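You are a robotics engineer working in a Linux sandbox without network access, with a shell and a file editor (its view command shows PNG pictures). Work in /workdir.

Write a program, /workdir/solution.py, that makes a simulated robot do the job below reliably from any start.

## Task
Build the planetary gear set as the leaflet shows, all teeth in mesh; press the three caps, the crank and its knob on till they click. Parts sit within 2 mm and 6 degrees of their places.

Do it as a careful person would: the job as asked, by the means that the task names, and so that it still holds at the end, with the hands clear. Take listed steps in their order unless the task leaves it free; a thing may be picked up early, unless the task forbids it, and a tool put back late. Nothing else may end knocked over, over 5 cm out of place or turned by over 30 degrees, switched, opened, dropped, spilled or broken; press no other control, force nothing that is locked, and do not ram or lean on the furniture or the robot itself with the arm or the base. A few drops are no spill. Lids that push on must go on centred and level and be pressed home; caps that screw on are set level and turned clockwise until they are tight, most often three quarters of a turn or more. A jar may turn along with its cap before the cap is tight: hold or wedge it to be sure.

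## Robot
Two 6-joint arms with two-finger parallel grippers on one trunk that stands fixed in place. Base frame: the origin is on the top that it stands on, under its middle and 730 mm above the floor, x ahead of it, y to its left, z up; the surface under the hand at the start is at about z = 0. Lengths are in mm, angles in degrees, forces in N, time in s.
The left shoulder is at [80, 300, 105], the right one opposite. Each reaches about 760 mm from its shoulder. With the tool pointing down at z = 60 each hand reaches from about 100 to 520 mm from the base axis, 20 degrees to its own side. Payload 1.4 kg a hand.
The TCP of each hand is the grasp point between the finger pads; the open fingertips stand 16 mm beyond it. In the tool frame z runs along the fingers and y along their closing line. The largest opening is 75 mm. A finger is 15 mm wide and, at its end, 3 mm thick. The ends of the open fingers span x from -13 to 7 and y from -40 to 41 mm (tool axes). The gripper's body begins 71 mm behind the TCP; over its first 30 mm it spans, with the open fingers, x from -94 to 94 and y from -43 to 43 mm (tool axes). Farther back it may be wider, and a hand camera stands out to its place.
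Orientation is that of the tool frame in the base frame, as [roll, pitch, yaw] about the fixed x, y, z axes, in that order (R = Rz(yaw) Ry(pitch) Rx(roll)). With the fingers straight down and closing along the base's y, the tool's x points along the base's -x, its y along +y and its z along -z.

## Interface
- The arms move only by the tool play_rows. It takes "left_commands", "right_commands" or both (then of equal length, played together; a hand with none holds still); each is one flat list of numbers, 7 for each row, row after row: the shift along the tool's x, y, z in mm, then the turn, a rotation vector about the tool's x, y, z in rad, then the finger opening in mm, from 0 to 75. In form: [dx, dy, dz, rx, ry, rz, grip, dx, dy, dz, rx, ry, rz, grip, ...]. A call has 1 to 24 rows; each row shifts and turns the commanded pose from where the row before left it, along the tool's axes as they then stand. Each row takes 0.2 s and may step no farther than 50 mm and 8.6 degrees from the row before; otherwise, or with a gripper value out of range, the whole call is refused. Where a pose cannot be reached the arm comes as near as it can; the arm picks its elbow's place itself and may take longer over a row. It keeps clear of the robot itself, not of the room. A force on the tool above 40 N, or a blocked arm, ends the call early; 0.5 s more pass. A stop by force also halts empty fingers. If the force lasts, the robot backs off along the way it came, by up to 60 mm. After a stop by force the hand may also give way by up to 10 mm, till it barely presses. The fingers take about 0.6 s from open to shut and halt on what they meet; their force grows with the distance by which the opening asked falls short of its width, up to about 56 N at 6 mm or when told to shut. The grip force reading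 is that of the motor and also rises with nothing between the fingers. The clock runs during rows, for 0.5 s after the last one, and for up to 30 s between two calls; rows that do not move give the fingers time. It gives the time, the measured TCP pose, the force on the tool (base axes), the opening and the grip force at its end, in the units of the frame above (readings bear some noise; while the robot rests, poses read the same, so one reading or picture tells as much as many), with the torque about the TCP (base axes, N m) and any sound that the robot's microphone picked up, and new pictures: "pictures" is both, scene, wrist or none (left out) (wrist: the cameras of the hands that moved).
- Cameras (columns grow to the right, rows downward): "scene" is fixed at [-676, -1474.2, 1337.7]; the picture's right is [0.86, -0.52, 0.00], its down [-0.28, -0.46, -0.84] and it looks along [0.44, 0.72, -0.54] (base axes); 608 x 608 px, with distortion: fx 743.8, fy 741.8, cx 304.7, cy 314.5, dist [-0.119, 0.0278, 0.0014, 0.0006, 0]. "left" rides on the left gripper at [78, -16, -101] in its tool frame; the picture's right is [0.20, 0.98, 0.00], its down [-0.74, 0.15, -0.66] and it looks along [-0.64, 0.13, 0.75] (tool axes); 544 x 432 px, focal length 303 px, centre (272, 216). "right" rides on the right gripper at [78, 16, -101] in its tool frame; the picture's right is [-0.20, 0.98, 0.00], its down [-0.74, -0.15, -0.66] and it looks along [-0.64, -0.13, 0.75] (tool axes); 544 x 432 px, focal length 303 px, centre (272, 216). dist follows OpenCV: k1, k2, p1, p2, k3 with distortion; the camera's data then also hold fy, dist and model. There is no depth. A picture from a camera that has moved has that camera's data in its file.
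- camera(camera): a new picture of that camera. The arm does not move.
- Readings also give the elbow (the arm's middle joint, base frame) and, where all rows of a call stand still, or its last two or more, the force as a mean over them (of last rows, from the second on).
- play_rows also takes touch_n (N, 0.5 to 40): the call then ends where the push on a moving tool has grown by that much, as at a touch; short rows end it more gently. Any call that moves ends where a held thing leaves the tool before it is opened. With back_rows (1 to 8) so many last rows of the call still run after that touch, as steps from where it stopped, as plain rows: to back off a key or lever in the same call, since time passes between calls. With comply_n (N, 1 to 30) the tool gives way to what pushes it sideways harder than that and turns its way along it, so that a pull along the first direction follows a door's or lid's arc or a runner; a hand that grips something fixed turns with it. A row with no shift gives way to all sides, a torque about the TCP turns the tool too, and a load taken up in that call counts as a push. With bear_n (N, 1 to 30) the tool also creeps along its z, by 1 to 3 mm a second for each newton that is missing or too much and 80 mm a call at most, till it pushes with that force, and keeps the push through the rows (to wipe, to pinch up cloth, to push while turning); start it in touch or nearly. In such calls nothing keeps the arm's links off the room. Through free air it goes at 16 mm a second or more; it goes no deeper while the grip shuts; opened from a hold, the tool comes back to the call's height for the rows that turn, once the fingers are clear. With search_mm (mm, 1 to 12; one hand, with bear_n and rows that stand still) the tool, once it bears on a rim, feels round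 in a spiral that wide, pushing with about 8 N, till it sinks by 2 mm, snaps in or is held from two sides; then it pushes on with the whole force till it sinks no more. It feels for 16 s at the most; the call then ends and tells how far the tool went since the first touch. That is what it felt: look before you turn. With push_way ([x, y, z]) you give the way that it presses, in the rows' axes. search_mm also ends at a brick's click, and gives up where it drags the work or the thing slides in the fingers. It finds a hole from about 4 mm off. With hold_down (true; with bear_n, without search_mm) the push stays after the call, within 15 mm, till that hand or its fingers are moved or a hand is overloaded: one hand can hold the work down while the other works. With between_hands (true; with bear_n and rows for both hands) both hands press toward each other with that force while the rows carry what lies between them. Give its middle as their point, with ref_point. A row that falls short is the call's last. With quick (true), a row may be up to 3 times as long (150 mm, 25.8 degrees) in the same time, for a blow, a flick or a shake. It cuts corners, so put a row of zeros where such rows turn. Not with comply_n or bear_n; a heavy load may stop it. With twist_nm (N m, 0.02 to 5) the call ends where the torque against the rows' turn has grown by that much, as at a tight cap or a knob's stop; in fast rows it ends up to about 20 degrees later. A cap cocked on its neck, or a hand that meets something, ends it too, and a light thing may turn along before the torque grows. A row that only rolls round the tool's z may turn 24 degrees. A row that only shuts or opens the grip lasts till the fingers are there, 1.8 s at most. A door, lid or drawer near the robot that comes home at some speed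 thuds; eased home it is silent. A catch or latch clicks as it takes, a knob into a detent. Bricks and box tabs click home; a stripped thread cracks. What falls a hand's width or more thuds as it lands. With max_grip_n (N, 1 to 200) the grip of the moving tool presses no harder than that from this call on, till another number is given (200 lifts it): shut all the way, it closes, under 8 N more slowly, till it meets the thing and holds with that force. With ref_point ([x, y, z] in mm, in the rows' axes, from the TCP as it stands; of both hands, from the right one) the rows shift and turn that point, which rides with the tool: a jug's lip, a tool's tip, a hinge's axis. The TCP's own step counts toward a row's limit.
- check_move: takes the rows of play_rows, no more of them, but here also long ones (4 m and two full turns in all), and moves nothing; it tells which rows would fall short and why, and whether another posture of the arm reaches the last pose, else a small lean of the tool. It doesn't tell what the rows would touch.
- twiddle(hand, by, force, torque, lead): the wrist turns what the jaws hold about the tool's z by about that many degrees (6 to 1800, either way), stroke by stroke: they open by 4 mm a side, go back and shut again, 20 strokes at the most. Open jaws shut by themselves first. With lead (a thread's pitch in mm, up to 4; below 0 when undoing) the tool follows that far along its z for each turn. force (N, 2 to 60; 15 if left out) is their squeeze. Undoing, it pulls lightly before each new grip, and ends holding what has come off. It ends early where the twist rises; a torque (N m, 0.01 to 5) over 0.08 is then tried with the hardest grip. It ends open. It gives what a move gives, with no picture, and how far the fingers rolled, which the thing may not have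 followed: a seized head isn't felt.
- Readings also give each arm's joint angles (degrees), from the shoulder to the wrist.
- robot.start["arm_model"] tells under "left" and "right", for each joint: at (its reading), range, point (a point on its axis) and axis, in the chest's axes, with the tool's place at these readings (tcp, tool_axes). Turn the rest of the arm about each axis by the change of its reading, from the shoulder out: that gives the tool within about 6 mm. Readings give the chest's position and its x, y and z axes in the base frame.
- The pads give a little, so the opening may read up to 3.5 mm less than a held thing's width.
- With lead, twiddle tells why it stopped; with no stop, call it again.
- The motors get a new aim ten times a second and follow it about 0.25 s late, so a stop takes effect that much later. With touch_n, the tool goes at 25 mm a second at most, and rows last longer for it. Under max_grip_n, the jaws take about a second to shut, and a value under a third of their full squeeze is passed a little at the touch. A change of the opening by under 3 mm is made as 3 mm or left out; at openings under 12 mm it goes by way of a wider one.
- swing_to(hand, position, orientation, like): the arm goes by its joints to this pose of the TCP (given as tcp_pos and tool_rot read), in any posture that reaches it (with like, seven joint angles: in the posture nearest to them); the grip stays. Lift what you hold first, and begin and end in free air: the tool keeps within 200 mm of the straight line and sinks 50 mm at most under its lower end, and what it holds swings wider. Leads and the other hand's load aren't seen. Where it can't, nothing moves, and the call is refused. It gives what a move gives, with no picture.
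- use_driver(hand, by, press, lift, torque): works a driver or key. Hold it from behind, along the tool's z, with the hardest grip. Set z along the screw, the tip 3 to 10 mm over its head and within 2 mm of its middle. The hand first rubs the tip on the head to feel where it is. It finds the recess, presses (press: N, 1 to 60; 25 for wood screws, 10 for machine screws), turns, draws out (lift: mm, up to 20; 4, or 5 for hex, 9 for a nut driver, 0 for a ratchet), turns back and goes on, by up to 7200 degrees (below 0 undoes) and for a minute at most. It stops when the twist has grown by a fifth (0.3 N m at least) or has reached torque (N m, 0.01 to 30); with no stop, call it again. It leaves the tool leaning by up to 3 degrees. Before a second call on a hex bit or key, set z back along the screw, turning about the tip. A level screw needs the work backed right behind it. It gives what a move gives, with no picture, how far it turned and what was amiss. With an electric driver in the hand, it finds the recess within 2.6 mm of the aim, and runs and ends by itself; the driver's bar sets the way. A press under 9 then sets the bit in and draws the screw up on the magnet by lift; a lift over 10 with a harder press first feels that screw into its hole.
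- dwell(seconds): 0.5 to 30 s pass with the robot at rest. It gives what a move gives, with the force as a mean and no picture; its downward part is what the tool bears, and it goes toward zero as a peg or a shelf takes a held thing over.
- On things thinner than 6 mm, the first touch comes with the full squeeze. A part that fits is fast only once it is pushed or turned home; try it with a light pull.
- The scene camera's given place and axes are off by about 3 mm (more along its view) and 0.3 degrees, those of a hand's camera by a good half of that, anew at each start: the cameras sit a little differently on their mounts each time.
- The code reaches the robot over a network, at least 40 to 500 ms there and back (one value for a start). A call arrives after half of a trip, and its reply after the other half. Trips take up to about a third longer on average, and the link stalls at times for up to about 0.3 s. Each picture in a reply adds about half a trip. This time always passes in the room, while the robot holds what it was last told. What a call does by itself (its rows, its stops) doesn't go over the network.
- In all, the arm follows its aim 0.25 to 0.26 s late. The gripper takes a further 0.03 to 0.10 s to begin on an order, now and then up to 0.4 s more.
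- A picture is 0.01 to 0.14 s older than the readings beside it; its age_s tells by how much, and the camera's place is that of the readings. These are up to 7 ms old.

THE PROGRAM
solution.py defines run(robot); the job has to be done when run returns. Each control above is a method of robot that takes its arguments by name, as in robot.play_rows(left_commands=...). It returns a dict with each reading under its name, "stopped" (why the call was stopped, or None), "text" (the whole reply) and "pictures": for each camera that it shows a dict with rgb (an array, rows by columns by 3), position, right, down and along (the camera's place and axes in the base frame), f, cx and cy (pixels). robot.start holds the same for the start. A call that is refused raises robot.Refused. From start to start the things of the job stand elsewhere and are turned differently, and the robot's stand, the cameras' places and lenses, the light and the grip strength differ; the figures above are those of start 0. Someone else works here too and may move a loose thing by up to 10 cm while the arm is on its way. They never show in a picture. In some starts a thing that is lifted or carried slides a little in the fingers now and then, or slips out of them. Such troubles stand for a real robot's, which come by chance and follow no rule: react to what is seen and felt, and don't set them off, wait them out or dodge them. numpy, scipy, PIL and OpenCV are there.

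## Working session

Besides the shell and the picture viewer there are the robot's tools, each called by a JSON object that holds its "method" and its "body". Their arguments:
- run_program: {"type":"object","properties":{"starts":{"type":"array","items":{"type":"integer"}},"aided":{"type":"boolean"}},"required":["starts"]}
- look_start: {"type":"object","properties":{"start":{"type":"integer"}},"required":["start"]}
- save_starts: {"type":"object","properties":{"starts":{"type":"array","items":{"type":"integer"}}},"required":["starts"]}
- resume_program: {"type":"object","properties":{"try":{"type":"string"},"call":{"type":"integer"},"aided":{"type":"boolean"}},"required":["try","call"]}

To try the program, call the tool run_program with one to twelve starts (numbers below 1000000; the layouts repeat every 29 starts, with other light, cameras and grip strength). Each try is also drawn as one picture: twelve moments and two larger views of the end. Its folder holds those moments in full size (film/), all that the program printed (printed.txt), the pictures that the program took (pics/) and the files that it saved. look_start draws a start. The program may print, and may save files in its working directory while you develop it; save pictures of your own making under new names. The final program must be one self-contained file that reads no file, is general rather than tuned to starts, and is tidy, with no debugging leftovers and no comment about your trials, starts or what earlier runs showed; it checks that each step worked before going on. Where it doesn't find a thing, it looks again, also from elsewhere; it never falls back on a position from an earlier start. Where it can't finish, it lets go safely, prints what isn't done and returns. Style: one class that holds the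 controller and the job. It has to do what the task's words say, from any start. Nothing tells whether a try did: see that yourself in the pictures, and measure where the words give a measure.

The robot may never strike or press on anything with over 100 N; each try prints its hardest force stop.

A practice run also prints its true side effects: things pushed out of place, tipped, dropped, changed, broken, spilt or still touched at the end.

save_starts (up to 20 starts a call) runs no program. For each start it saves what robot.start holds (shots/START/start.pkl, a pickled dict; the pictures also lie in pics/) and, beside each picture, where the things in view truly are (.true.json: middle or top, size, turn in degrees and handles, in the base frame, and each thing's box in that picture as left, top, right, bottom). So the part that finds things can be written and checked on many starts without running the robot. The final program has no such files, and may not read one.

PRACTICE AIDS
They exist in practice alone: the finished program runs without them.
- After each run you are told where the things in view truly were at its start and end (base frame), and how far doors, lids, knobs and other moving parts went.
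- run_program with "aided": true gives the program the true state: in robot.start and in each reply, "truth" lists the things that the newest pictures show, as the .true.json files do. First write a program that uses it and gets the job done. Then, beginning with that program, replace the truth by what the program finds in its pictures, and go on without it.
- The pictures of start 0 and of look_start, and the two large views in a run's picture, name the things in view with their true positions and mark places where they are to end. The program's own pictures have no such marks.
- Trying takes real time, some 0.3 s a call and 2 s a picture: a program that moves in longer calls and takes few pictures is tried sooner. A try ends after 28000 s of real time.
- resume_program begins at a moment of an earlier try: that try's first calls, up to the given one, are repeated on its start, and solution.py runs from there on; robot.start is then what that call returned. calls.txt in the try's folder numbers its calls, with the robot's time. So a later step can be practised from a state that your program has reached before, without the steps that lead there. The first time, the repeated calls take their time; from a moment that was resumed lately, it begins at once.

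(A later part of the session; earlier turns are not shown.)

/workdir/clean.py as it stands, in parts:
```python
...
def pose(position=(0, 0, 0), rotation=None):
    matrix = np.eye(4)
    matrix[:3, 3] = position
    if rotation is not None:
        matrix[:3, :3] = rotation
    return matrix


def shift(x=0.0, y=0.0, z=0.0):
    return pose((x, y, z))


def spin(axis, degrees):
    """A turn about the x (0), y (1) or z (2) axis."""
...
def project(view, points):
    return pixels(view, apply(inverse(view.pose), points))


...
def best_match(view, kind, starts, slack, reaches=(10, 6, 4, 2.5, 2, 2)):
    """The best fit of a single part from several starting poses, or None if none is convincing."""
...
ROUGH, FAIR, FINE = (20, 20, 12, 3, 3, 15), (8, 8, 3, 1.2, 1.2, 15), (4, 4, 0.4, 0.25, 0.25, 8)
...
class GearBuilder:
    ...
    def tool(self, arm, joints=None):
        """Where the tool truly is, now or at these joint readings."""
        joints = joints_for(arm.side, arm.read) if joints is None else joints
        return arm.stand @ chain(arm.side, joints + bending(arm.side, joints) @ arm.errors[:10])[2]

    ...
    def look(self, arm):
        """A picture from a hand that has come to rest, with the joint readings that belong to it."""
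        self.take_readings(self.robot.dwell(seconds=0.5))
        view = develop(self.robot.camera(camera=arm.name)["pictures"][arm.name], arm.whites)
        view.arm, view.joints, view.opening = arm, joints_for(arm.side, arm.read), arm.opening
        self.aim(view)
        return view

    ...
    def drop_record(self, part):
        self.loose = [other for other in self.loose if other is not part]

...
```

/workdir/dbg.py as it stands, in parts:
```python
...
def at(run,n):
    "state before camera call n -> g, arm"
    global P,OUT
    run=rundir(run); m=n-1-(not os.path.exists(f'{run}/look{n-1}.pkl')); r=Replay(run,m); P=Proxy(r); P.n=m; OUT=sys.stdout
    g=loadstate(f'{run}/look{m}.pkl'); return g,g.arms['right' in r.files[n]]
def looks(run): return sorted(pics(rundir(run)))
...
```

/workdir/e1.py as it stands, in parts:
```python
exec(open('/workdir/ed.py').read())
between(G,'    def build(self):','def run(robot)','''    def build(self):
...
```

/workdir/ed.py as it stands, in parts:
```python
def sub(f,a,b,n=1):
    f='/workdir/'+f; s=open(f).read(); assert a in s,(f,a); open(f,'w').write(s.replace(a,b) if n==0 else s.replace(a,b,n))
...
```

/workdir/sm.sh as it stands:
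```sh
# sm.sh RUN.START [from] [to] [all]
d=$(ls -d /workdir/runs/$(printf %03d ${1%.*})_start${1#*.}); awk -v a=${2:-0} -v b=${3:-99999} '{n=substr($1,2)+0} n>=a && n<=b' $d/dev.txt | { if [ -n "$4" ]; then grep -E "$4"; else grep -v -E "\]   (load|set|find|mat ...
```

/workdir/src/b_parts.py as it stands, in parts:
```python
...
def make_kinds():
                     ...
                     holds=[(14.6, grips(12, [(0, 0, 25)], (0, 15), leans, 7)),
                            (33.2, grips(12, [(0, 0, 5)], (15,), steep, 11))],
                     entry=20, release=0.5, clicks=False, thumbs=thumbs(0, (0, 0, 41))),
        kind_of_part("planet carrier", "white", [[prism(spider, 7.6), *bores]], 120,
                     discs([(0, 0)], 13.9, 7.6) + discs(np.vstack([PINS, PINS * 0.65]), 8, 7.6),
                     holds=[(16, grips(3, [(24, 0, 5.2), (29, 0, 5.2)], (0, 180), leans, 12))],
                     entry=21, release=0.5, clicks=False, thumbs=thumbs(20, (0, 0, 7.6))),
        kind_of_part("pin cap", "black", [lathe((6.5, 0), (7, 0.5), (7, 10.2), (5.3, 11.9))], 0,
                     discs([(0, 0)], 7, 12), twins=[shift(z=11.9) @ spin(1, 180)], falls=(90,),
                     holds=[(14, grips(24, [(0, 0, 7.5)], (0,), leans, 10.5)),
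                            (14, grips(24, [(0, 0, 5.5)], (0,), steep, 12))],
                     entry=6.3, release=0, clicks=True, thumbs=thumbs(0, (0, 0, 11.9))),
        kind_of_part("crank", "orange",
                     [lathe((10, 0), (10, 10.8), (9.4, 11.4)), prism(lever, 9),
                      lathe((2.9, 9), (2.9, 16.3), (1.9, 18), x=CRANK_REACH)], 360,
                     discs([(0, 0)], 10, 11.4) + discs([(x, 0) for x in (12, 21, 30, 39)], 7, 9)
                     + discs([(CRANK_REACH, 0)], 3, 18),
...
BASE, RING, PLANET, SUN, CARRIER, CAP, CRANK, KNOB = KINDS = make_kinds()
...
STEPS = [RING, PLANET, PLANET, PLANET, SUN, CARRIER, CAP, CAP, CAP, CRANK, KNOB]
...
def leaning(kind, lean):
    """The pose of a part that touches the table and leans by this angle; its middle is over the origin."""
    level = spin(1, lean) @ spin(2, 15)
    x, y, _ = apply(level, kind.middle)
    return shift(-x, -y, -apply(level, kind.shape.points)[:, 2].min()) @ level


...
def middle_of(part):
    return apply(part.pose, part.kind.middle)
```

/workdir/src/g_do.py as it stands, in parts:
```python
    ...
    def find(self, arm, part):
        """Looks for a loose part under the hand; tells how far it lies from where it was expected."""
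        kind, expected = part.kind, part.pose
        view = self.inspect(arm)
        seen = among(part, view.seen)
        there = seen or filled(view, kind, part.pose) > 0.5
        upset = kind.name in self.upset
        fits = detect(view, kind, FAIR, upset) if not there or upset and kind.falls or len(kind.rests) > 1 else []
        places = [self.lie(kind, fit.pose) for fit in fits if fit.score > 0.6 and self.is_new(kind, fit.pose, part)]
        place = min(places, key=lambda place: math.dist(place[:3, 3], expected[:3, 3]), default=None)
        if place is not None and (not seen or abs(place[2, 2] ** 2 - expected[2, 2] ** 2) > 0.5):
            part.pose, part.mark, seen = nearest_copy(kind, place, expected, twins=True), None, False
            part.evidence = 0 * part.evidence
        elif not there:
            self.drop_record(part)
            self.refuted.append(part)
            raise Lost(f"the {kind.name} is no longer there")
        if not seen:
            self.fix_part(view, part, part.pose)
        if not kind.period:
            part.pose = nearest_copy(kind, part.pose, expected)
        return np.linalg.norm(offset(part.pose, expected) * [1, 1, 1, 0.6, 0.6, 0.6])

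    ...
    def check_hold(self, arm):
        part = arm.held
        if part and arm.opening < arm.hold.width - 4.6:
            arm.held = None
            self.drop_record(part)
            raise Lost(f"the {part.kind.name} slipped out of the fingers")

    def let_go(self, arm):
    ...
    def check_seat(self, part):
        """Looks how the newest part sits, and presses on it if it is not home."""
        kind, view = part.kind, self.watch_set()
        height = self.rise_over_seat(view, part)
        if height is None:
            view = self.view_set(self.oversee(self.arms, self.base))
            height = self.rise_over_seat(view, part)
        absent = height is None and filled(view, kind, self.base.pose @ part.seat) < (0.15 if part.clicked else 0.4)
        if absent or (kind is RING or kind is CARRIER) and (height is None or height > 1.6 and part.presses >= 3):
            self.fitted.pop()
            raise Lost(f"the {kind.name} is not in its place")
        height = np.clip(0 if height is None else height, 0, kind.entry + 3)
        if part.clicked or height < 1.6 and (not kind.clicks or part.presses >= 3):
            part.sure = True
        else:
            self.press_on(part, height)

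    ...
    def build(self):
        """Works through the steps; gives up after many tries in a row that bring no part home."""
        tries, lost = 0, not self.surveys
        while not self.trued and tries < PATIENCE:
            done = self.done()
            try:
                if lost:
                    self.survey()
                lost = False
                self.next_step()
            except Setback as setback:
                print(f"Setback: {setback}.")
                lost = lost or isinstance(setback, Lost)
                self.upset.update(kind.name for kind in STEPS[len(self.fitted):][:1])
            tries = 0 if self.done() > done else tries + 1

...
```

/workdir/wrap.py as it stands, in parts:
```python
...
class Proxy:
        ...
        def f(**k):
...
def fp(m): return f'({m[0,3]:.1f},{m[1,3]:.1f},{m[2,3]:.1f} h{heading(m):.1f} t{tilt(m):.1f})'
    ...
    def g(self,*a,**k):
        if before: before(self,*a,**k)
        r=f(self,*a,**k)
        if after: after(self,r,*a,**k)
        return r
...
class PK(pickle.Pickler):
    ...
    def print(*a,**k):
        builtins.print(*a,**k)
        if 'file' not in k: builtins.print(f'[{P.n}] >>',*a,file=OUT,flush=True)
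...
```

```bash
cd /workdir && cat x_drop.py; cat wrap.py; W=200 sh sm.sh 37.20 480 900 "DROP|PLAN|find|>>|Setback" | head -80
```

```text
# ---- dev: drop parts on purpose, to practise the recovery
import fcntl
CASES=[{4:(130,70)},{4:(150,60)},{4:(110,70)},{6:(140,55),7:(130,55)},{6:(150,55),7:(130,55)},{6:(130,55),7:(130,55)},{6:(130,55),7:(150,55)},{1:(50,52),3:(45,52)}]
LEANS=[40,40]
with open('/tmp/dropcount','a+') as f:
    fcntl.flock(f,fcntl.LOCK_EX); f.seek(0); CASE=dict(CASES[len(f.read())%len(CASES)]); f.write('x')
LAST=max(CASE)
def b_line(s,arm):
    if len(s.fitted) in CASE:
        d,h=CASE.pop(len(s.fitted)); s._dropped=P.n
        here=(s.tool(arm)@arm.in_hand)[:3,3]; way=unit((here-s.base.pose[:3,3])*[1,1,0]); to=s.base.pose[:3,3]+way*(d+25)
        goal=shift(to[0]-here[0],to[1]-here[1],h-here[2])@s.tool(arm)
        if s.margins(arm,goal).min()<3:
            seat=s.choose_seat(arm); goal=s.over(arm,seat,0); at=(goal@arm.in_hand)[:3,3]; goal=shift(to[0]-at[0],to[1]-at[1],h-at[2])@goal
        s.travel(arm,s.joints_to_read(arm,goal))
        say('DROP',arm.held.kind.name,d,h,fp(s.tool(arm)@arm.in_hand)); print('DROP',arm.held.kind.name,d)
        lean=LEANS.pop(0) if LEANS else 0
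        if lean:
            t=s.tool(arm)@spin(1,lean)
            if s.margins(arm,t).min()<3: t=s.tool(arm)@spin(1,-lean)
            if s.margins(arm,t).min()>3: s.glide(arm,shift(z=15)@t)
        arm.grip=arm.hold.width+10; s.play(arm,[shift(*-way*k*18)@arm.aim for k in (1,2,3)]); s.set_grip(arm,0); s.check_hold(arm)
hook('line_up',b_line)
class Enough(BaseException): pass
def b_next(s):
    if s.done()>LAST or hasattr(s,'_dropped') and s.surveys>len(s.__dict__.setdefault('_ok',set()))+4: raise Enough
    if hasattr(s,'_dropped'): s._ok.add(s._dropped)
hook('next_step',b_next)
def main(g):
    try: g.build()
    except Enough: print('ENOUGH',g.done())
    g.finish()


# ======== dev wrapper ========
import re,pickle,time,traceback,sys,os
np.set_printoptions(precision=2,suppress=True,linewidth=200)
G=GearBuilder
class Proxy:
    def __init__(s,r): s.r=r; s.start=r.start; s.Refused=r.Refused; s.log=[{k:v for k,v in r.start.items() if k!='pictures'}]; s.n=0; s.t=0; s.verbose=1
    def __getattr__(s,name):
        def f(**k):
            rep=getattr(s.r,name)(**k); s.n+=1; s.t=rep.get('clock',s.t)
            s.log.append(dict({a:b for a,b in rep.items() if a!='pictures'},_name=name,_args=k,_cam={a:b for p in rep.get('pictures',{}).values() for a,b in p.items() if a!='rgb'}))
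            if name=='play_rows':
                h='left' if 'left_commands' in k else 'right'
                extra=[l for l in rep['text'].split('\n') if ':' not in l or not l.startswith(('left','right','chest','clock'))]
                extra=[l for l in extra if l.strip() and not l.startswith('stops so far')]
                if 'bear_n' in k or extra or rep['stopped']:
                    say('     ',[a for a in k if 'comm' not in a],len(k[h+'_commands'])//7,'z',rep[h+'_tcp_pos'][2],'F',rep[h+'_wrist_force'],'o',rep[h+'_opening'],rep['stopped'] or '',' | '.join(extra)[:330])
            return rep
        return f
P=None; OUT=None
def say(*a): print(f'[{P.n} {P.t:.0f}]',*a,file=OUT,flush=True)
def fp(m): return f'({m[0,3]:.1f},{m[1,3]:.1f},{m[2,3]:.1f} h{heading(m):.1f} t{tilt(m):.1f})'
def ft(m): return f'({m[0,3]:.0f},{m[1,3]:.0f},{m[2,3]:.0f} yaw{heading(m@DOWN):.0f} pitch{math.degrees(math.asin(-m[2,0])):.0f})'
def hook(name,before=None,after=None):
    f=getattr(G,name)
    def g(self,*a,**k):
        if before: before(self,*a,**k)
        r=f(self,*a,**k)
        if after: after(self,r,*a,**k)
        return r
    setattr(G,name,g)
def a_survey(s,r):
    say('SURVEY',s.surveys,'sightings',len(s.sightings),'cpu',round(time.process_time()))
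    for p in [s.base]*(s.base is not None)+s.loose: say('   ',p.kind.name,fp(p.pose),round(p.score,2),p.evidence if len(p.kind.twins)>1 else '')
    for a in s.arms: say('   ',a.name,a.errors,a.mount[:3,3])
hook('survey',after=a_survey)
hook('sight_mat',after=lambda s,r,v: s.surveys and s.base and say('  mat',r and np.r_[r.pose[2,3],turn_vector(r.pose@inverse(s.mat.pose))]))
hook('plan',after=lambda s,r,k: say('PLAN',k.name,fp(r[0].pose),r[1].name,ft(r[0].pose@r[2].grip),'RELAY'*int(not r[2].fitting),'rest',None if r[3] is None else fp(r[3]),'cpu',round(time.process_time())))
hook('find',after=lambda s,r,a,p: say('  find',fp(p.pose),'moved %.1f'%r,p.evidence if len(p.kind.twins)>1 else ''))
def b_load(s,v): s._ih=v.arm.in_hand; s._gr=v.arm.gripped
hook('follow_load',b_load,lambda s,r,v: say('  load',offset(v.arm.in_hand@inverse(s._ih)@shift(z=10),shift(z=10)),r and f'{r.share:.2f}/{r.count}','SLID' if np.abs(v.arm.gripped-s._gr).max()>1e-6 else '',v.arm.held.evidence if len(v.arm.held.kind.twins)>1 else ''))
hook('follow_set',after=lambda s,r,v,sl: (sl is FINE or not r) and s.base and math.dist(v.tool[:2,3],s.base.pose[:2,3])<90 and say('  set',fp(s.base.pose),r and ' '.join(f'{o.share:.2f}/{o.count}' for o in r.group),[round(heading(p.seat),1) for p in s.fitted if p.kind.period],s.base.evidence if len(s.fitted)<2 else ''))
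hook('line_up',after=lambda s,r,a: say('  lined',fp(r),ft(s.tool(a)),offset(s.tool(a)@a.in_hand,s.base.pose@r)))
hook('sink',after=lambda s,r,a,seat: say('  lowered %.1f'%r,offset(s.tool(a)@a.in_hand,s.base.pose@seat)))
hook('rise_over_seat',after=lambda s,r,v,p: say('SEAT',p.kind.name,r and round(r,1),p.clicked))
hook('press',lambda s,a,f: setattr(s,'_z',(a.read,s.clicks)),lambda s,r,a,f: say('  press',f,'F',P.log[-3].get(a.name+'_mean force'),'peak',(np.array(P.log[-3][a.name+'_tcp_pos'])-s._z[0][:3,3]).round(1),'after',offset(a.read,s._z[0]).round(1),'SNAP'*(s.clicks>s._z[1])))
hook('wiggle',lambda s,a,ax,an: say('  wiggle',an))
hook('confirm',after=lambda s,r,p: say('CONFIRM',p.kind.name,fp(p.pose),round(p.score,2),any(p is q for q in s.loose)))
hook('oversee',after=lambda s,r,a,p: say('OVERSEE',r.name,ft(s.tool(r))))
hook('turn_train',after=lambda s,r,a: say('  train %.1f -> error %.1f'%(a,s.crank_error())))
hook('press_on',lambda s,p,h: say('PRESS_ON',p.kind.name,h))
ROOMS={}
class PK(pickle.Pickler):
    def persistent_id(s,o):
        for i,k in enumerate(KINDS):
            if o is k: return i
        if o is P: return -1
        if isinstance(o,np.ndarray) and o.shape==GRID_SIZE:
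            if id(o) not in ROOMS: ROOMS[id(o)]=(f'room{len(ROOMS)}.npy',o); np.save(ROOMS[id(o)][0],o.astype('f2'))
            return ROOMS[id(o)][0]
def loadstate(f):
    class UP(pickle.Unpickler):
        def persistent_load(s,i): return np.load(os.path.dirname(f)+'/'+i).astype(float) if isinstance(i,str) else P if i<0 else KINDS[i]
    g=G.__new__(G); g.trued=False; g.upset=set(); g.refuted=[]; g.__dict__.update(UP(open(f,'rb')).load()); [a.__dict__.setdefault('whites',[]) for a in g.arms]; [a.__dict__.setdefault('hold',Record(width=getattr(a,'width',0),fitting=True,seen=True,misses=0)) for a in g.arms]; [setattr(p,'evidence',np.zeros(2)) for p in g.loose+g.fitted if p.kind is CAP and len(p.evidence)<2]; return g
def ckpt(s,tag):
    d=dict(s.__dict__); d['reply']={k:v for k,v in d['reply'].items() if k!='pictures'}
    if type(P.r).__name__!='Replay': PK(open(f'{tag}{P.n}.pkl','wb')).dump(d)
hook('next_step',lambda s:ckpt(s,'state')); hook('look',lambda s,a:ckpt(s,'look'))
RESUME=None
def real_run(robot):
    if RESUME:
        g=loadstate(RESUME); P.n=int(re.findall(r'\d+',RESUME)[-1]); P.log=P.log*(P.n+1)
    else: g=G(robot)
    main(g)
hook('turn_crank',lambda s: say('TURN %.1f'%s.crank_error()),lambda s,r: say('  turned %.1f'%s.crank_error()))
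def main(g): g.build(); g.finish()
def run(robot):
    global P,OUT,print
    P=Proxy(robot); OUT=open('dev.txt','w'); import builtins
    def print(*a,**k):
        builtins.print(*a,**k)
        if 'file' not in k: builtins.print(f'[{P.n}] >>',*a,file=OUT,flush=True)
    try: real_run(P)
    except Exception: print('CRASH',traceback.format_exc()[-90:]); builtins.print(traceback.format_exc(),file=OUT)
    finally:
        import resource; say('END cpu',round(time.process_time()),'rss',resource.getrusage(0).ru_maxrss//1024)
        if type(robot).__name__!='Replay': pickle.dump(P.log,open('log.pkl','wb'))
[493 874] PLAN pin cap (292.9,-124.6 h15.0) right (291,-125,18 yaw15 pitch-0) 
[496 880]   find (293.7,-123.3 h15.0) moved 1.5 [ 0.23 -0.23]
[506 891]   find (294.6,-123.8 h15.0) moved 0.9 [ 0.41 -0.41]
[511 897]   find (299.5,-123.0,7.0 h104.1 t90.0) moved 54.7 [ 0.06 -0.06]
[512 901] PLAN pin cap (483.4,101.3,7.0 h-30.2 t90.0) right (476,89,16 yaw60 pitch40) RELAY rest (360.8,-1.3,1.7 h135.5 t15.0)
[515 915]   find (486.6,97.4,7.0 h-38.9 t90.0) moved 7.3 [ 0.17 -0.17]
[525 927]   find (484.4,95.1 h-113.9) moved 54.5 [ 0.01 -0.01]
[526 931] PLAN pin cap (484.4,95.1 h-113.9) left (484,94,18 yaw81 pitch-0) 
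[531 947]   find (483.9,93.8 h-113.9) moved 1.5 [ 0.11 -0.11]
[538 956]   find (484.1,94.8 h-113.9) moved 1.0 [ 0.31 -0.31]
[544 963]   find (484.3,94.7 h-113.9) moved 0.2 [ 0.47 -0.47]
[573 1011] PLAN pin cap (351.3,109.4,7.0 h-175.3 t90.0) left (350,123,16 yaw-85 pitch40) RELAY rest (360.8,-58.7,1.7 h-104.5 t15.0)
[576 1028]   find (355.1,113.8,11.9 h-100.3 t180.0) moved 54.5 [ 0.09 -0.09]
[577 1031] PLAN pin cap (299.6,-120.8,7.0 h-88.3 t90.0) left (286,-121,16 yaw2 pitch40) RELAY rest (360.8,-58.7,1.7 h-104.5 t15.0)
[581 1049]   find (296.1,-122.2,7.0 h-73.9 t90.0) moved 9.4 [ 0. -0.]
[588 1058]   find (295.9,-122.2,7.0 h-65.1 t90.0) moved 5.3 [ 0.07 -0.07]
[593 1064]   find (295.0,-121.7,7.0 h-61.0 t90.0) moved 2.6 [ 0.28 -0.28]
[623 1107] PLAN pin cap (360.0,-59.6 h-106.8) left (359,-61,18 yaw58 pitch-0) 
[626 1113]   find (361.9,-58.0 h-106.8) moved 2.5 [ 0.31 -0.31]
[633 1122]   find (362.4,-57.1 h-106.8) moved 1.0 [ 0.3 -0.3]
[640 1129]   find (363.1,-56.6 h-106.8) moved 0.8 [ 0.55 -0.55]
[647 1150] DROP pin cap 150 55 (376.8,-59.0,54.7 h44.0 t0.3)
[647] >> DROP pin cap 150
[650] >> Setback: the pin cap slipped out of the fingers.
[705 1249] PLAN pin cap (375.5,-81.5,7.0 h142.7 t90.0) left (383,-72,17 yaw53 pitch-35) RELAY rest (359.2,1.3,1.7 h-44.5 t15.0)
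[709 1287]   find (378.6,-77.0,11.9 h-142.3 t180.0) moved 54.5 [ 0.25 -0.25]
[710 1290] PLAN pin cap (353.4,120.8,7.0 h14.7 t90.0) right (357,107,16 yaw105 pitch40) RELAY rest (360.8,-1.3,1.7 h135.5 t15.0)
[716 1316]   find (354.1,120.2,7.0 h5.5 t90.0) moved 5.6 [ 0.15 -0.15]
[724 1326]   find (354.7,120.3,7.0 h-2.3 t90.0) moved 4.7 [ 0.37 -0.37]
[730 1333]   find (354.8,120.7,7.0 h-9.3 t90.0) moved 4.2 [ 0.48 -0.48]
[731 1336] PLAN pin cap (354.8,120.7,7.0 h-9.3 t90.0) right (353,107,16 yaw81 pitch40) RELAY rest (360.8,-1.3,1.7 h135.5 t15.0)
[734 1347]   find (355.6,121.1,7.0 h-16.7 t90.0) moved 4.6 [ 0.55 -0.55]
[743 1358]   find (356.9,120.6,7.0 h-22.3 t90.0) moved 3.6 [ 0.7 -0.7]
[748 1364]   find (356.1,119.4,7.0 h-27.8 t90.0) moved 3.6 [ 0.84 -0.84]
[772 1400] PLAN pin cap (360.1,0.7 h135.3) left (361,1,18 yaw-150 pitch-0) 
[778 1419]   find (362.5,-7.2,7.0 h-151.5 t90.0) moved 55.1 [0. 0.]
[779 1422] PLAN pin cap (362.5,-7.2,7.0 h-151.5 t90.0) left (357,4,17 yaw-60 pitch30) RELAY rest (360.8,1.3,1.7 h-104.5 t15.0)
[782 1438]   find (362.1,-3.3 h135.3) moved 54.6 [ 0.08 -0.08]
[783 1442] PLAN pin cap (362.1,-3.3 h135.3) left (363,-3,18 yaw-150 pitch-0) 
[786 1449]   find (362.9,-7.1,7.0 h-151.5 t90.0) moved 54.6 [0. 0.]
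[787 1452] PLAN pin cap (362.9,-7.1,7.0 h-151.5 t90.0) left (357,4,17 yaw-60 pitch30) RELAY rest (360.8,1.3,1.7 h-104.5 t15.0)
[790 1468]   find (362.6,-2.6 h135.3) moved 54.6 [ 0.08 -0.08]
[791 1472] PLAN pin cap (362.6,-2.6 h135.3) left (364,-2,18 yaw-150 pitch-0) 
[794 1480]   find (362.7,-7.1,7.0 h-151.1 t90.0) moved 54.6 [0. 0.]
[795 1484] PLAN pin cap (362.7,-7.1,7.0 h-151.1 t90.0) left (357,5,16 yaw-60 pitch35) RELAY rest (241.3,120.8,1.7 h-134.5 t15.0)
[798 1500]   find (362.6,-3.2 h135.3) moved 54.6 [ 0.06 -0.06]
[799 1504] PLAN pin cap (362.6,-3.2 h135.3) left (364,-2,18 yaw-150 pitch-0) 
[802 1511]   find (362.7,-7.2,7.0 h-151.3 t90.0) moved 54.6 [0. 0.]
[803 1515] PLAN pin cap (362.7,-7.2,7.0 h-151.3 t90.0) left (357,5,16 yaw-60 pitch35) RELAY rest (241.3,120.8,1.7 h-134.5 t15.0)
[806 1531]   find (362.0,-4.0 h135.3) moved 54.5 [ 0.07 -0.07]
[807 1535] PLAN pin cap (362.0,-4.0 h135.3) left (363,-3,18 yaw-150 pitch-0) 
[810 1542]   find (362.7,-7.2,7.0 h-151.6 t90.0) moved 54.5 [0. 0.]
[811 1546] PLAN pin cap (362.7,-7.2,7.0 h-151.6 t90.0) left (357,4,17 yaw-60 pitch30) RELAY rest (360.8,1.3,1.7 h-104.5 t15.0)
[814 1562]   find (362.3,-3.3 h135.3) moved 54.6 [ 0.07 -0.07]
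[815 1566] PLAN pin cap (362.3,-3.3 h135.3) left (364,-3,18 yaw-150 pitch-0) 
[818 1573]   find (362.8,-7.1,7.0 h-151.2 t90.0) moved 54.6 [0. 0.]
[821] >> Not done: pin cap, pin cap, crank, crank knob.
```

```bash
cd /workdir && cat dbg.py; cat cp1.py; ls runs/037_start20 | head -20; ls runs/037_start20/pics | tail -22; grep -i -A25 "truly" runs/037_start20/*.txt | grep -i cap | head
```

```text
import glob,json,os
exec(open('/workdir/clean.py').read()+open('/workdir/wrap.py').read())
from pic import pics,rundir
src=open('/workdir/off.py').read(); exec(src[src.index('def sheet'):src.index('def svviews')])
class Replay:
    Refused=Exception
    def __init__(s,run,n): s.run=run; s.n=n; s.log=pickle.load(open(run+'/log.pkl','rb')); s.start=s.log[0]; s.files=pics(run)
    def picture(s,n):
        f=s.files[n]; d=json.load(open(f[:-3]+'json')); d['rgb']=cv2.imread(f)[...,::-1].copy(); d.update(s.log[n].get('_cam',{})); return d
    def camera(s,camera):
        s.n+=1
        while s.n not in s.files: s.n+=1
        return {'pictures':{camera:s.picture(s.n)}}
    def dwell(s,seconds):
        if s.log[s.n+1]['_name']=='dwell': s.n+=1
        n=s.n
        while s.log[n].get('_name','play_rows')=='camera': n-=1
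        return s.log[n]
    def play_rows(s,**k):
        if s.log[s.n+1]['_name']=='play_rows': s.n+=1
        n=s.n
        while s.log[n].get('_name','play_rows')!='play_rows': n-=1
        return s.log[n]
def at(run,n):
    "state before camera call n -> g, arm"
    global P,OUT
    run=rundir(run); m=n-1-(not os.path.exists(f'{run}/look{n-1}.pkl')); r=Replay(run,m); P=Proxy(r); P.n=m; OUT=sys.stdout
    g=loadstate(f'{run}/look{m}.pkl'); return g,g.arms['right' in r.files[n]]
def looks(run): return sorted(pics(rundir(run)))
def gray(v,m,box,size=420):
    w=Record(**v.__dict__); w.image=np.dstack([m*255]*3); return w
def show(run,n,size=390,half=55,inspect=True,gam=.75):
    global OUT
    n=max(k for k in looks(run) if k<=n); g,arm=at(run,n); OUT=open('/dev/null','w')
    try: v=g.inspect(arm) if inspect else g.look(arm)
    except Setback as e: g,arm=at(run,n); OUT=open('/dev/null','w'); v=g.look(arm)
    items=[(fingers(v.opening),v.tool,v.hand*0)]
    if arm.held: items.append((arm.held.kind.shape,v.tool@arm.in_hand,v.hand))
    else: items+=[(p.kind.shape,p.pose,v.hidden) for p in g.loose if math.dist(p.pose[:3,3],v.tool[:3,3])<90]
    if g.base and math.dist(g.base.pose[:2,3],v.tool[:2,3])<90:
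        M=g.members(v,g.base.pose); items+=[(m.kind.shape,g.base.pose@m.seat,m.hidden) for m in M]
    c=project(v,apply(v.tool,[0,0,14])); return overlay(v,items,size,np.r_[c-half,c+half],gam,f'{run} {n}')
from dbg import *
import dbg
def crop(run,n):
    g,arm=at(run,n); dbg.OUT=open('/dev/null','w'); v=g.look(arm)
    p=min((p for p in g.loose if p.kind is CAP),key=lambda p:math.dist(p.pose[:2,3],v.tool[:2,3]))
    c=project(v,middle_of(p)).astype(int); im=v.image[c[1]-32:c[1]+32,c[0]-32:c[0]+32][::-1,::-1,::-1]
    im=cv2.resize((255*np.clip(im/160,0,1)**.6).astype('u1'),None,fx=2.5,fy=2.5,interpolation=cv2.INTER_CUBIC); cv2.putText(im,f'{run} {n}',(2,12),0,.4,(255,0,255)); return im
rows=[[('36.15',n) for n in (661,667,670,734,745,751)],[('36.13',n) for n in (620,626,629,695,701,704)]]
cv2.imwrite('v/a.png',np.vstack([np.hstack([crop(*a) for a in r]) for r in rows]))
calls.txt
dev.txt
film
film.png
log.pkl
look1.pkl
look10.pkl
look100.pkl
look106.pkl
look109.pkl
look118.pkl
look121.pkl
look126.pkl
look13.pkl
look141.pkl
look144.pkl
look149.pkl
look153.pkl
look157.pkl
look16.pkl
836_left.json
836_left.png
841_left.json
841_left.png
845_left.json
845_left.png
849_left.json
849_left.png
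853_left.json
853_left.png
857_left.json
857_left.png
861_left.json
861_left.png
866_left.json
866_left.png
870_left.json
870_left.png
874_left.json
874_left.png
878_left.json
878_left.png
```

```bash
cd /workdir && W=200 sh sm.sh 37.20 380 495 "DROP|PLAN|find|>>|Setback|pin cap|SURVEY" | head -40; cat pic.py; cat ed.py
```

```text
[410 657] SURVEY 2 sightings 226
[410 657]     pin cap (477.0,90.1,7.0 h152.9 t90.0) 4.77 [ 0. -0.]
[410 657]     pin cap (352.8,120.4,7.0 h16.2 t90.0) 4.05 [0. 0.]
[410 657]     pin cap (296.0,-114.9,7.0 h-59.0 t90.0) 1.41 [0. 0.]
[410 657] PLAN pin cap (352.8,120.4,7.0 h16.2 t90.0) right (357,107,16 yaw106 pitch40) RELAY rest (360.8,-1.3,1.7 h135.5 t15.0)
[414 697]   find (354.3,120.4,7.0 h8.0 t90.0) moved 5.1 [ 0.12 -0.12]
[426 711]   find (354.5,118.1,11.9 h83.0 t180.0) moved 54.3 [ 0.01 -0.01]
[427 714] PLAN pin cap (296.0,-114.9,7.0 h-59.0 t90.0) right (284,-122,16 yaw31 pitch40) RELAY rest (360.8,-1.3,1.7 h135.5 t15.0)
[432] >> Setback: the pin cap is no longer there.
[489 833] CONFIRM pin cap (92.3,376.4,7.0 h82.5 t90.0) 0.91 False
[493 874] CONFIRM pin cap (292.9,-124.6 h15.0) 0.9 True
[493 874] SURVEY 3 sightings 257
[493 874]     pin cap (483.4,101.3,7.0 h-30.2 t90.0) 5.12 [0. 0.]
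[493 874]     pin cap (351.3,109.4,7.0 h-175.3 t90.0) 3.33 [0. 0.]
[493 874]     pin cap (292.9,-124.6 h15.0) 0.9 [ 0.1 -0.1]
[493 874] PLAN pin cap (292.9,-124.6 h15.0) right (291,-125,18 yaw15 pitch-0) 
"pic.py run cols scale call[:x0,y0,x1,y1]..."
import sys,glob,os,cv2,numpy as np
def pics(run):
    calls=[int(l.split()[0]) for l in open(run+'/calls.txt') if 'camera' in l]
    files=sorted((f for f in glob.glob(run+'/pics/*.png') if not os.path.basename(f).startswith('000')),key=lambda f:int(os.path.basename(f).split('_')[0]))
    return dict(zip(calls[len(calls)-len(files):],files))
def rundir(s): return s if '/' in s else glob.glob('/workdir/runs/%03d_start%s'%(int(s.split('.')[0]),s.split('.')[1]))[0]
if __name__=='__main__':
    cols,sc=int(sys.argv[1]),float(sys.argv[2]); ims=[]
    for a in sys.argv[3:]:
        if '.' in a: P=pics(rundir(a)); continue
        n,*c=a.split(':'); n=max(k for k in P if k<=int(n)); im=cv2.imread(P[n])
        x0,y0,x1,y1=map(int,c[0].split(',')) if c and c[0] else (172,70,372,270) if c else (0,0,544,340)
        im=im[y0:y1,x0:x1][::-1,::-1]; im=(255*(im/255.)**.8).astype('u1')
        im=cv2.resize(im,None,fx=sc,fy=sc,interpolation=cv2.INTER_CUBIC if sc>=1 else cv2.INTER_AREA); cv2.putText(im,str(n),(3,14),0,0.5,(255,0,255),1); ims.append(im)
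    H=max(i.shape[0] for i in ims);W=max(i.shape[1] for i in ims)
    ims=[np.pad(i,((0,H-i.shape[0]),(0,W-i.shape[1]),(0,0))) for i in ims]
    while len(ims)%cols: ims.append(ims[0]*0)
    cv2.imwrite('/workdir/v/a.png',np.vstack([np.hstack(ims[i:i+cols]) for i in range(0,len(ims),cols)]))
def sub(f,a,b,n=1):
    f='/workdir/'+f; s=open(f).read(); assert a in s,(f,a); open(f,'w').write(s.replace(a,b) if n==0 else s.replace(a,b,n))
def between(f,a,b,new):
    f='/workdir/'+f; s=open(f).read(); i=s.index(a); j=s.index(b,i) if b else len(s); open(f,'w').write(s[:i]+new+s[j:])
A,B,C,D,E,F,G=['src/'+n+'.py' for n in('a_geo','b_parts','c_vis','d_arm','e_job','f_see','g_do')]
```

```bash
cd /workdir && cat > cp3.py <<'EOF'
from dbg import *
import dbg,sys
def crop(run,n):
    n=max(k for k in looks(run) if k<=n); g,arm=at(run,n); dbg.OUT=open('/dev/null','w'); v=g.look(arm)
    p=min((p for p in g.loose if p.kind is CAP),key=lambda p:math.dist(p.pose[:2,3],v.tool[:2,3]))
    c=project(v,middle_of(p)).astype(int); im=v.image[c[1]-32:c[1]+32,c[0]-32:c[0]+32][::-1,::-1,::-1]
    im=cv2.resize((255*np.clip(im/160,0,1)**.6).astype('u1'),None,fx=2.5,fy=2.5,interpolation=cv2.INTER_CUBIC); cv2.putText(im,f'{run} {n}',(2,12),0,.4,(255,0,255))
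    m=middle_of(p); out=[]
    for leans in ([0],[90]):
        st=[shift(*m[:2])@spin(2,y)@leaning(CAP,leans[0]) for y in ([0] if not leans[0] else range(0,360,30))]
        fs=[f for f in (best_match(v,CAP,[s],FAIR) for s in st) if f]
        out.append(max([f.score for f in fs],default=0))
    print(run,n,fp(p.pose),'%.2f %.2f'%tuple(out)); cv2.putText(im,'%.2f %.2f'%tuple(out),(2,154),0,.45,(255,255,0)); return im
A=[(a.split(':')[0],int(n)) for a in sys.argv[1:] for n in a.split(':')[1].split(',')]
ims=[crop(*a) for a in A]
while len(ims)%6: ims.append(ims[0]*0)
cv2.imwrite('v/a.png',np.vstack([np.hstack(ims[i:i+6]) for i in range(0,len(ims),6)]))
EOF
python cp3.py 37.20:414,426,496,506,511,515,525,531,538,544,576,581,588,593,626,633,709,716,724,730,778,782,786,790; W=200 sh sm.sh 37.25 300 1500 "DROP|PLAN|find|>>|Setback|SURVEY" | head -60
```

```text
37.20 414 (352.8,120.4,7.0 h16.2 t90.0) 0.54 0.55
37.20 426 (354.3,120.4,7.0 h8.0 t90.0) 0.70 0.72
37.20 496 (292.9,-124.6,0.0 h15.0 t0.0) 0.68 0.73
37.20 506 (293.7,-123.3,0.0 h15.0 t0.0) 0.65 0.66
37.20 511 (294.6,-123.8,0.0 h15.0 t0.0) 0.68 0.72
37.20 515 (483.4,101.3,7.0 h-30.2 t90.0) 0.84 0.78
37.20 525 (486.6,97.4,7.0 h-38.9 t90.0) 0.86 0.74
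37.20 531 (484.4,95.1,0.0 h-113.9 t0.0) 0.86 0.72
37.20 538 (483.9,93.8,0.0 h-113.9 t0.0) 0.91 0.79
37.20 544 (484.1,94.8,0.0 h-113.9 t0.0) 0.92 0.81
37.20 576 (351.3,109.4,7.0 h-175.3 t90.0) 0.88 0.79
37.20 581 (299.6,-120.8,7.0 h-88.3 t90.0) 0.00 0.53
37.20 588 (296.1,-122.2,7.0 h-73.9 t90.0) 0.52 0.49
37.20 593 (295.9,-122.2,7.0 h-65.1 t90.0) 0.00 0.00
37.20 626 (360.0,-59.6,0.0 h-106.8 t0.0) 0.67 0.71
37.20 633 (361.9,-58.0,0.0 h-106.8 t0.0) 0.72 0.79
37.20 709 (375.5,-81.5,7.0 h142.7 t90.0) 0.93 0.55
37.20 716 (353.4,120.8,7.0 h14.7 t90.0) 0.58 0.59
37.20 724 (354.1,120.2,7.0 h5.5 t90.0) 0.68 0.72
37.20 730 (354.7,120.3,7.0 h-2.3 t90.0) 0.67 0.77
37.20 778 (360.1,0.7,0.0 h135.3 t0.0) 0.49 0.85
37.20 782 (362.5,-7.2,7.0 h-151.5 t90.0) 0.79 0.86
37.20 786 (362.1,-3.3,0.0 h135.3 t0.0) 0.58 0.88
37.20 790 (362.9,-7.1,7.0 h-151.5 t90.0) 0.75 0.86
[301 566]   find (290.7,-158.4 h49.4) moved 1.4 [ 0.26 -0.09 -0.17]
[307 573]   find (290.8,-157.7 h49.9) moved 0.7 [ 0.37 -0.08 -0.29]
[310 578]   find (291.0,-157.6 h49.5) moved 0.3 [ 0.52 -0.08 -0.44]
[344 629] PLAN carrier (173.7,33.0 h74.3) left (193,13,17 yaw-46 pitch-0) 
[350 650]   find (173.0,32.9 h74.4) moved 0.7 
[357 659]   find (173.8,33.5 h74.5) moved 1.0 
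[361 664]   find (174.0,33.5 h74.6) moved 0.2 
[402 727] PLAN pin cap (201.2,165.7 h15.9) left (200,165,18 yaw16 pitch-0) 
[406 739]   find (201.2,165.9 h15.9) moved 0.3 [0. 0.]
[411 746]   find (200.5,165.6 h15.9) moved 0.7 [0. 0.]
[414 750]   find (200.8,165.5 h15.9) moved 0.3 [0. 0.]
[420 761] DROP pin cap 150 55 (259.1,126.2,54.7 h16.4 t0.3)
[420] >> DROP pin cap 150
[423] >> Setback: the pin cap slipped out of the fingers.
[478 866] SURVEY 3 sightings 291
[478 866] PLAN pin cap (316.5,138.1,7.0 h176.4 t90.0) left (317,150,17 yaw86 pitch-35) RELAY rest (240.8,1.3,1.7 h-104.5 t15.0)
[481 903]   find (317.8,144.6 h101.4) moved 54.9 [ 0.14 -0.14]
[482 906] PLAN pin cap (317.8,144.6 h101.4) left (319,146,18 yaw-139 pitch-0) 
[486 919]   find (318.5,144.4 h101.4) moved 0.7 [ 0.23 -0.23]
[491 926]   find (318.3,144.2 h101.4) moved 0.3 [ 0.39 -0.39]
[495 932]   find (317.9,144.2 h101.4) moved 0.3 [ 0.54 -0.54]
[542 1006] PLAN pin cap (384.3,-236.2,7.0 h-78.1 t90.0) right (371,-239,16 yaw12 pitch40) RELAY rest (238.7,0.8,1.7 h-14.5 t15.0)
[548 1034]   find (379.2,-236.7 h-153.1) moved 54.7 [ 0.06 -0.06]
[549 1037] PLAN pin cap (379.2,-236.7 h-153.1) right (379,-235,18 yaw-93 pitch-0) 
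[552 1044]   find (379.6,-237.9 h-153.1) moved 1.3 [ 0.09 -0.09]
[557 1051]   find (379.3,-237.6 h-153.1) moved 0.4 [ 0.22 -0.22]
[561 1058]   find (379.4,-237.1 h-153.1) moved 0.6 [ 0.31 -0.31]
[566 1068] DROP pin cap 130 55 (386.3,-131.0,54.0 h-152.9 t0.1)
[566] >> DROP pin cap 130
[569] >> Setback: the pin cap slipped out of the fingers.
[625 1179] SURVEY 4 sightings 340
[625 1179] PLAN pin cap (243.1,189.8,7.0 h-164.6 t90.0) left (240,201,17 yaw105 pitch-35) RELAY rest (240.8,1.3,1.7 h-104.5 t15.0)
[628 1216]   find (238.8,195.3 h120.4) moved 54.9 [ 0.14 -0.14]
[629 1218] PLAN pin cap (238.8,195.3 h120.4) left (240,196,18 yaw-135 pitch-0) 
[635 1240]   find (-93.6,163.2,7.0 h-178.0 t90.0) moved 338.4 [0. 0.]
[636 1243] PLAN pin cap (-93.6,163.2,7.0 h-178.0 t90.0) left (-94,176,16 yaw-89 pitch35) RELAY rest (238.7,-0.8,1.7 h45.5 t15.0)
[642] >> Setback: the pin cap is no longer there.
[699 1382] SURVEY 5 sightings 362
[699 1382] PLAN pin cap (241.8,201.4,7.0 h-0.9 t90.0) left (242,190,17 yaw-91 pitch-35) RELAY rest (240.8,1.3,1.7 h-104.5 t15.0)
[703 1423]   find (238.6,195.9 h-75.9) moved 54.8 [ 0.14 -0.14]
[704 1426] PLAN pin cap (238.6,195.9 h-75.9) left (238,197,18 yaw-76 pitch-0) 
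[707 1431]   find (239.4,196.0 h-75.9) moved 0.7 [ 0.29 -0.29]
[711 1437]   find (239.4,195.8 h-75.9) moved 0.2 [ 0.44 -0.44]
[714 1441]   find (239.2,195.2 h-75.9) moved 0.7 [ 0.66 -0.66]
[740] >> ENOUGH 8
[742] >> Not done: pin cap, crank, crank knob.
```

View /workdir/v/a.png

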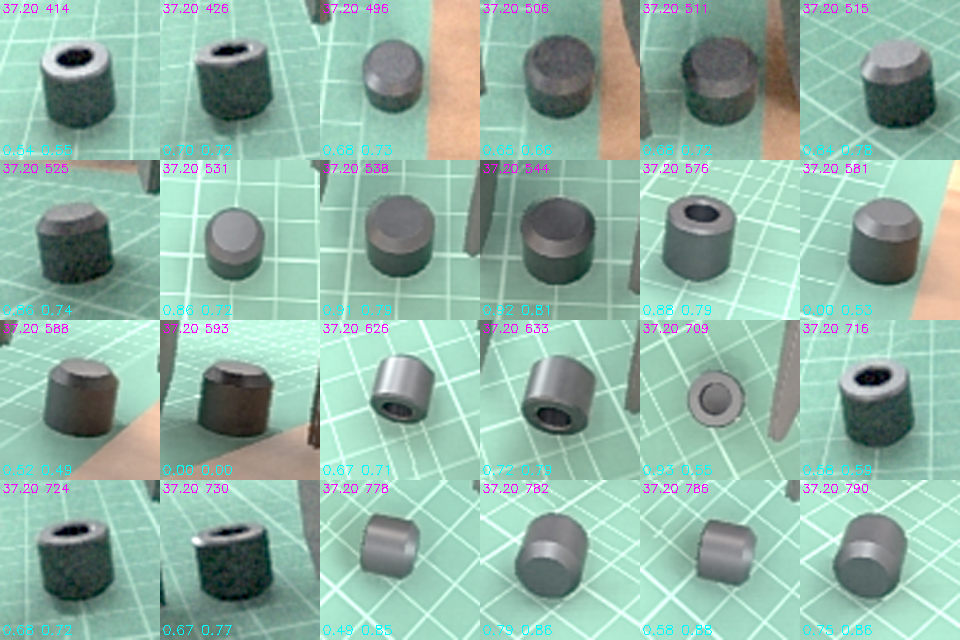

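```bash
cd /workdir && cp -r src src_037 && cat > /tmp/e.py <<'EOF'
exec(open('/workdir/ed.py').read())
sub(B,"twins=[shift(z=11.9) @ spin(1, 180)], falls=(90,),","twins=[shift(z=11.9) @ spin(1, 180)],")
sub(G,"""                self.upset.update(kind.name for kind in STEPS[len(self.fitted):][:1])
""","")
sub(G,"""            arm.held = None
            self.drop_record(part)
""","""            arm.held = None
            self.drop_record(part)
            self.upset.add(part.kind.name)
""")
sub(G,"""            self.fitted.pop()
""","""            self.fitted.pop()
            self.upset.add(kind.name)
""")
sub(G,"""        place = min(places, key=lambda place: math.dist(place[:3, 3], expected[:3, 3]), default=None)
        if place is not None and (not seen or abs(place[2, 2] ** 2 - expected[2, 2] ** 2) > 0.5):
""","""        place = min(places, key=lambda place: math.dist(place[:3, 3], expected[:3, 3]), default=None)
        near = place is not None and math.dist(place[:3, 3], expected[:3, 3]) < (40 if there else 160)
        if near and (not seen or abs(place[2, 2] ** 2 - expected[2, 2] ** 2) > 0.5):
""")
EOF
python /tmp/e.py; grep -n "in the way" runs/037_start19/dev.txt; n=$(grep "in the way" runs/037_start19/dev.txt | head -1 | sed 's/\[\([0-9]*\)\].*/\1/'); W=220 sh sm.sh 37.19 $((n-25)) $((n+25)) . | head -50; cat k14.py
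```

```text
95:[264] >> Setback: something is in the way of the left hand.
[240 319]   load [-0.22  0.05  0.05 -0.12  1.13  0.18] 0.90/75  
[240 319]   mat [ 0.9   0.   -0.05 -0.03]
[247 327] PLAN (321.0,0.8 h14.7) left (321,1,20 yaw30 pitch-5) 
[253 346]   mat [-0.07 -0.11 -0.02 -0.11]
[253 346]   find (321.3,-0.2 h15.5) moved 1.2 
[260 352]   mat [ 0.08  0.01 -0.03 -0.08]
[260 352]   find (320.6,-1.0 h14.7) moved 1.1 
[264] >> Setback: something is in the way of the left hand.
[264 357] PLAN (320.6,-1.0 h14.7) left (321,-1,20 yaw-150 pitch-5) 
[268 366]   mat [ 0.33  0.14  0.04 -0.11]
[268 366]   find (320.1,-0.5 h15.9) moved 1.0 
[274 373]   mat [ 0.21  0.05  0.04 -0.09]
[274 373]   find (320.0,-1.1 h16.3) moved 0.6 
[279 378]   mat [ 0.01  0.04 -0.08 -0.11]
[279 378]   find (320.5,-1.1 h11.5) moved 2.9 
[285 385]   load [-2.07  0.06 -0.1   0.2   0.93 -3.72] 0.94/112  
[285 385]   mat [0.93 0.54 0.01 0.08]
[288 391]   load [ 0.01  0.27  0.19  0.13 -1.29  0.59] 0.76/90  
[288 391]   mat [-0.14  0.06  0.19  0.16]
[288 391]   set (436.1,118.4,0.5 h105.5 t0.3) 0.97/151 0.90/398 0.83/34 0.92/11 [-51.9, -51.2, -50.5] 
"true commanded pose vs reading in joint space"
from dbg import *
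np.set_printoptions(precision=1,suppress=True,floatmode='fixed')
def track(run,h):
    L=pickle.load(open(rundir(run)+'/log.pkl','rb'))
    rd=lambda e:pose(e[h+'_tcp_pos'],Rotation.from_euler('xyz',e[h+'_tool_rot'],degrees=True).as_matrix())
    c=rd(L[0])
    for i,e in enumerate(L):
        if e.get('_name')=='play_rows' and h+'_commands' in e['_args']:
            R=np.reshape(e['_args'][h+'_commands'],(-1,7))
            for r in R: c=c@pose(r[:3],turn(np.degrees(r[3:6])))
            if e['stopped'] or 'out of reach' in e['text']: c=rd(e)
            yield i,len(R),c,rd(e),e
if __name__=='__main__':
    run,h,a,b=sys.argv[1:5]; s=SIDES[h]
    for i,n,c,r,e in track(run,h):
        if int(a)<=i<=int(b): print(i,n,'cmd',joints_for(s,c),'read-cmd',joints_for(s,r)-joints_for(s,c),offset(r,c)[:3],e[h+'_wrist_force'])
```

```bash
cd /workdir && python k14.py 37.19 left 247 280; python pic.py 3 1.6 37.19 260: 268: 274: ; grep -E "^ *(26[0-5]) " runs/037_start19/calls.txt | cut -c1-150
```

```text
250 24 cmd [29.3 28.0 79.7 74.9 86.9 63.4] read-cmd [-0.1 -0.4 -0.0  0.2  0.2 -0.1] [0.0 1.5 2.5] [-0.4, 0.1, -0.3]
251 6 cmd [39.6 33.0 76.5 74.0 86.5 73.7] read-cmd [-0.3 -0.0 -0.2  0.4  0.0 -0.2] [1.0 1.9 1.2] [-3.3, 2.9, -1.6]
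254 1 cmd [39.7 33.1 76.2 74.3 86.3 74.6] read-cmd [-0.2 -0.2  0.0  0.1  0.2 -0.4] [0.7 1.8 1.1] [1.1, -1.0, 0.7]
255 2 cmd [39.7 33.7 78.5 71.5 86.3 74.7] read-cmd [-0.2 -0.4 -0.4  0.5  0.3 -0.1] [1.7 1.3 4.3] [-1.0, 1.1, 1.1]
256 2 cmd [39.7 34.3 80.5 69.1 86.2 74.5] read-cmd [-0.2 -0.5 -0.2  0.5 -0.1  0.0] [0.8 1.2 4.2] [0.8, -0.7, 0.5]
257 1 cmd [39.8 34.7 81.6 67.5 86.4 74.5] read-cmd [-0.4 -0.4 -0.3  0.4 -0.2 -0.3] [2.0 1.3 4.3] [-3.9, 3.0, -0.5]
258 1 cmd [39.9 34.7 81.6 67.6 86.5 74.7] read-cmd [-0.3 -0.2 -0.4  0.7  0.1 -0.2] [1.1 1.7 3.5] [-1.1, 1.3, -0.3]
261 1 cmd [40.0 34.7 81.5 67.5 86.3 74.0] read-cmd [-0.3 -0.3 -0.3  0.6  0.2  0.1] [1.1 2.0 3.1] [-0.1, -0.3, 0.1]
262 2 cmd [40.0 35.6 83.3 64.8 86.3 73.8] read-cmd [-0.2 -0.7 -1.2  1.6  0.2  0.2] [1.9 0.5 9.8] [4.8, -3.1, 4.2]
263 1 cmd [39.9 35.9 83.9 64.1 86.3 73.7] read-cmd [-0.3 -1.3 -1.2  1.7  0.0 -0.1] [ 2.5  0.4 14.0] [0.8, -0.7, 6.3]
264 2 cmd [39.9 34.3 81.8 67.0 86.3 73.7] read-cmd [-0.3  0.2  0.4  0.1  0.0 -0.2] [-0.3  3.3 -2.9] [-4.2, 2.6, -1.1]
265 24 cmd [ 52.0  29.2  84.6  68.3  93.6 -48.0] read-cmd [-0.3 -0.0 -0.2  0.4 -0.1 -0.2] [1.0 1.7 1.2] [0.9, -0.4, -0.3]
266 11 cmd [ 56.2  27.3  85.3  68.9  96.1 -89.8] read-cmd [-0.1  0.1 -0.4  0.7 -0.1  0.1] [-0.2  1.4  0.6] [-0.6, 0.3, -0.1]
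269 1 cmd [ 56.2  27.3  85.4  68.6  96.3 -88.7] read-cmd [-0.2  0.1 -0.7  0.9 -0.2 -0.1] [0.4 1.1 2.2] [0.2, -0.4, 0.6]
270 2 cmd [ 56.2  27.9  87.7  65.7  96.3 -88.6] read-cmd [-0.2 -0.4 -0.9  1.1 -0.2 -0.3] [1.0 0.4 5.9] [0.8, -1.1, 0.8]
271 2 cmd [ 56.3  28.7  89.4  63.5  96.3 -88.4] read-cmd [-0.2 -0.9 -0.0  0.4 -0.2 -0.5] [0.4 0.8 5.6] [0.5, -0.2, 0.6]
272 1 cmd [ 56.3  29.4  89.9  62.6  96.3 -88.3] read-cmd [-0.1 -0.7  0.0  0.3 -0.2 -0.0] [-0.1  0.9  4.0] [1.2, -1.8, 0.8]
275 2 cmd [ 56.3  30.4  91.4  60.0  96.3 -88.1] read-cmd [-0.2 -0.4 -0.2  0.3 -0.2 -0.2] [0.6 0.1 3.1] [-0.6, 0.3, -0.1]
276 1 cmd [ 56.3  30.2  91.6  60.0  96.3 -88.0] read-cmd [-0.1 -0.3  0.1  0.3 -0.2 -0.3] [-0.2  1.1  1.3] [1.6, -0.8, -0.4]
277 1 cmd [ 56.3  30.2  91.4  60.0  96.3 -87.9] read-cmd [-0.1 -0.2  0.1  0.3 -0.1 -0.3] [-0.6  1.5  0.6] [-0.3, 1.6, -0.5]
280 2 cmd [ 56.2  29.0  93.1  59.0  96.2 -92.8] read-cmd [-0.2 -0.1  0.1  0.1 -0.1  0.1] [0.5 1.4 0.2] [2.5, -5.7, -0.2]
260 352.3 s camera
261 354.2 s play_rows
262 355.2 s play_rows
263 356.0 s play_rows
264 357.0 s play_rows
265 362.5 s play_rows
```

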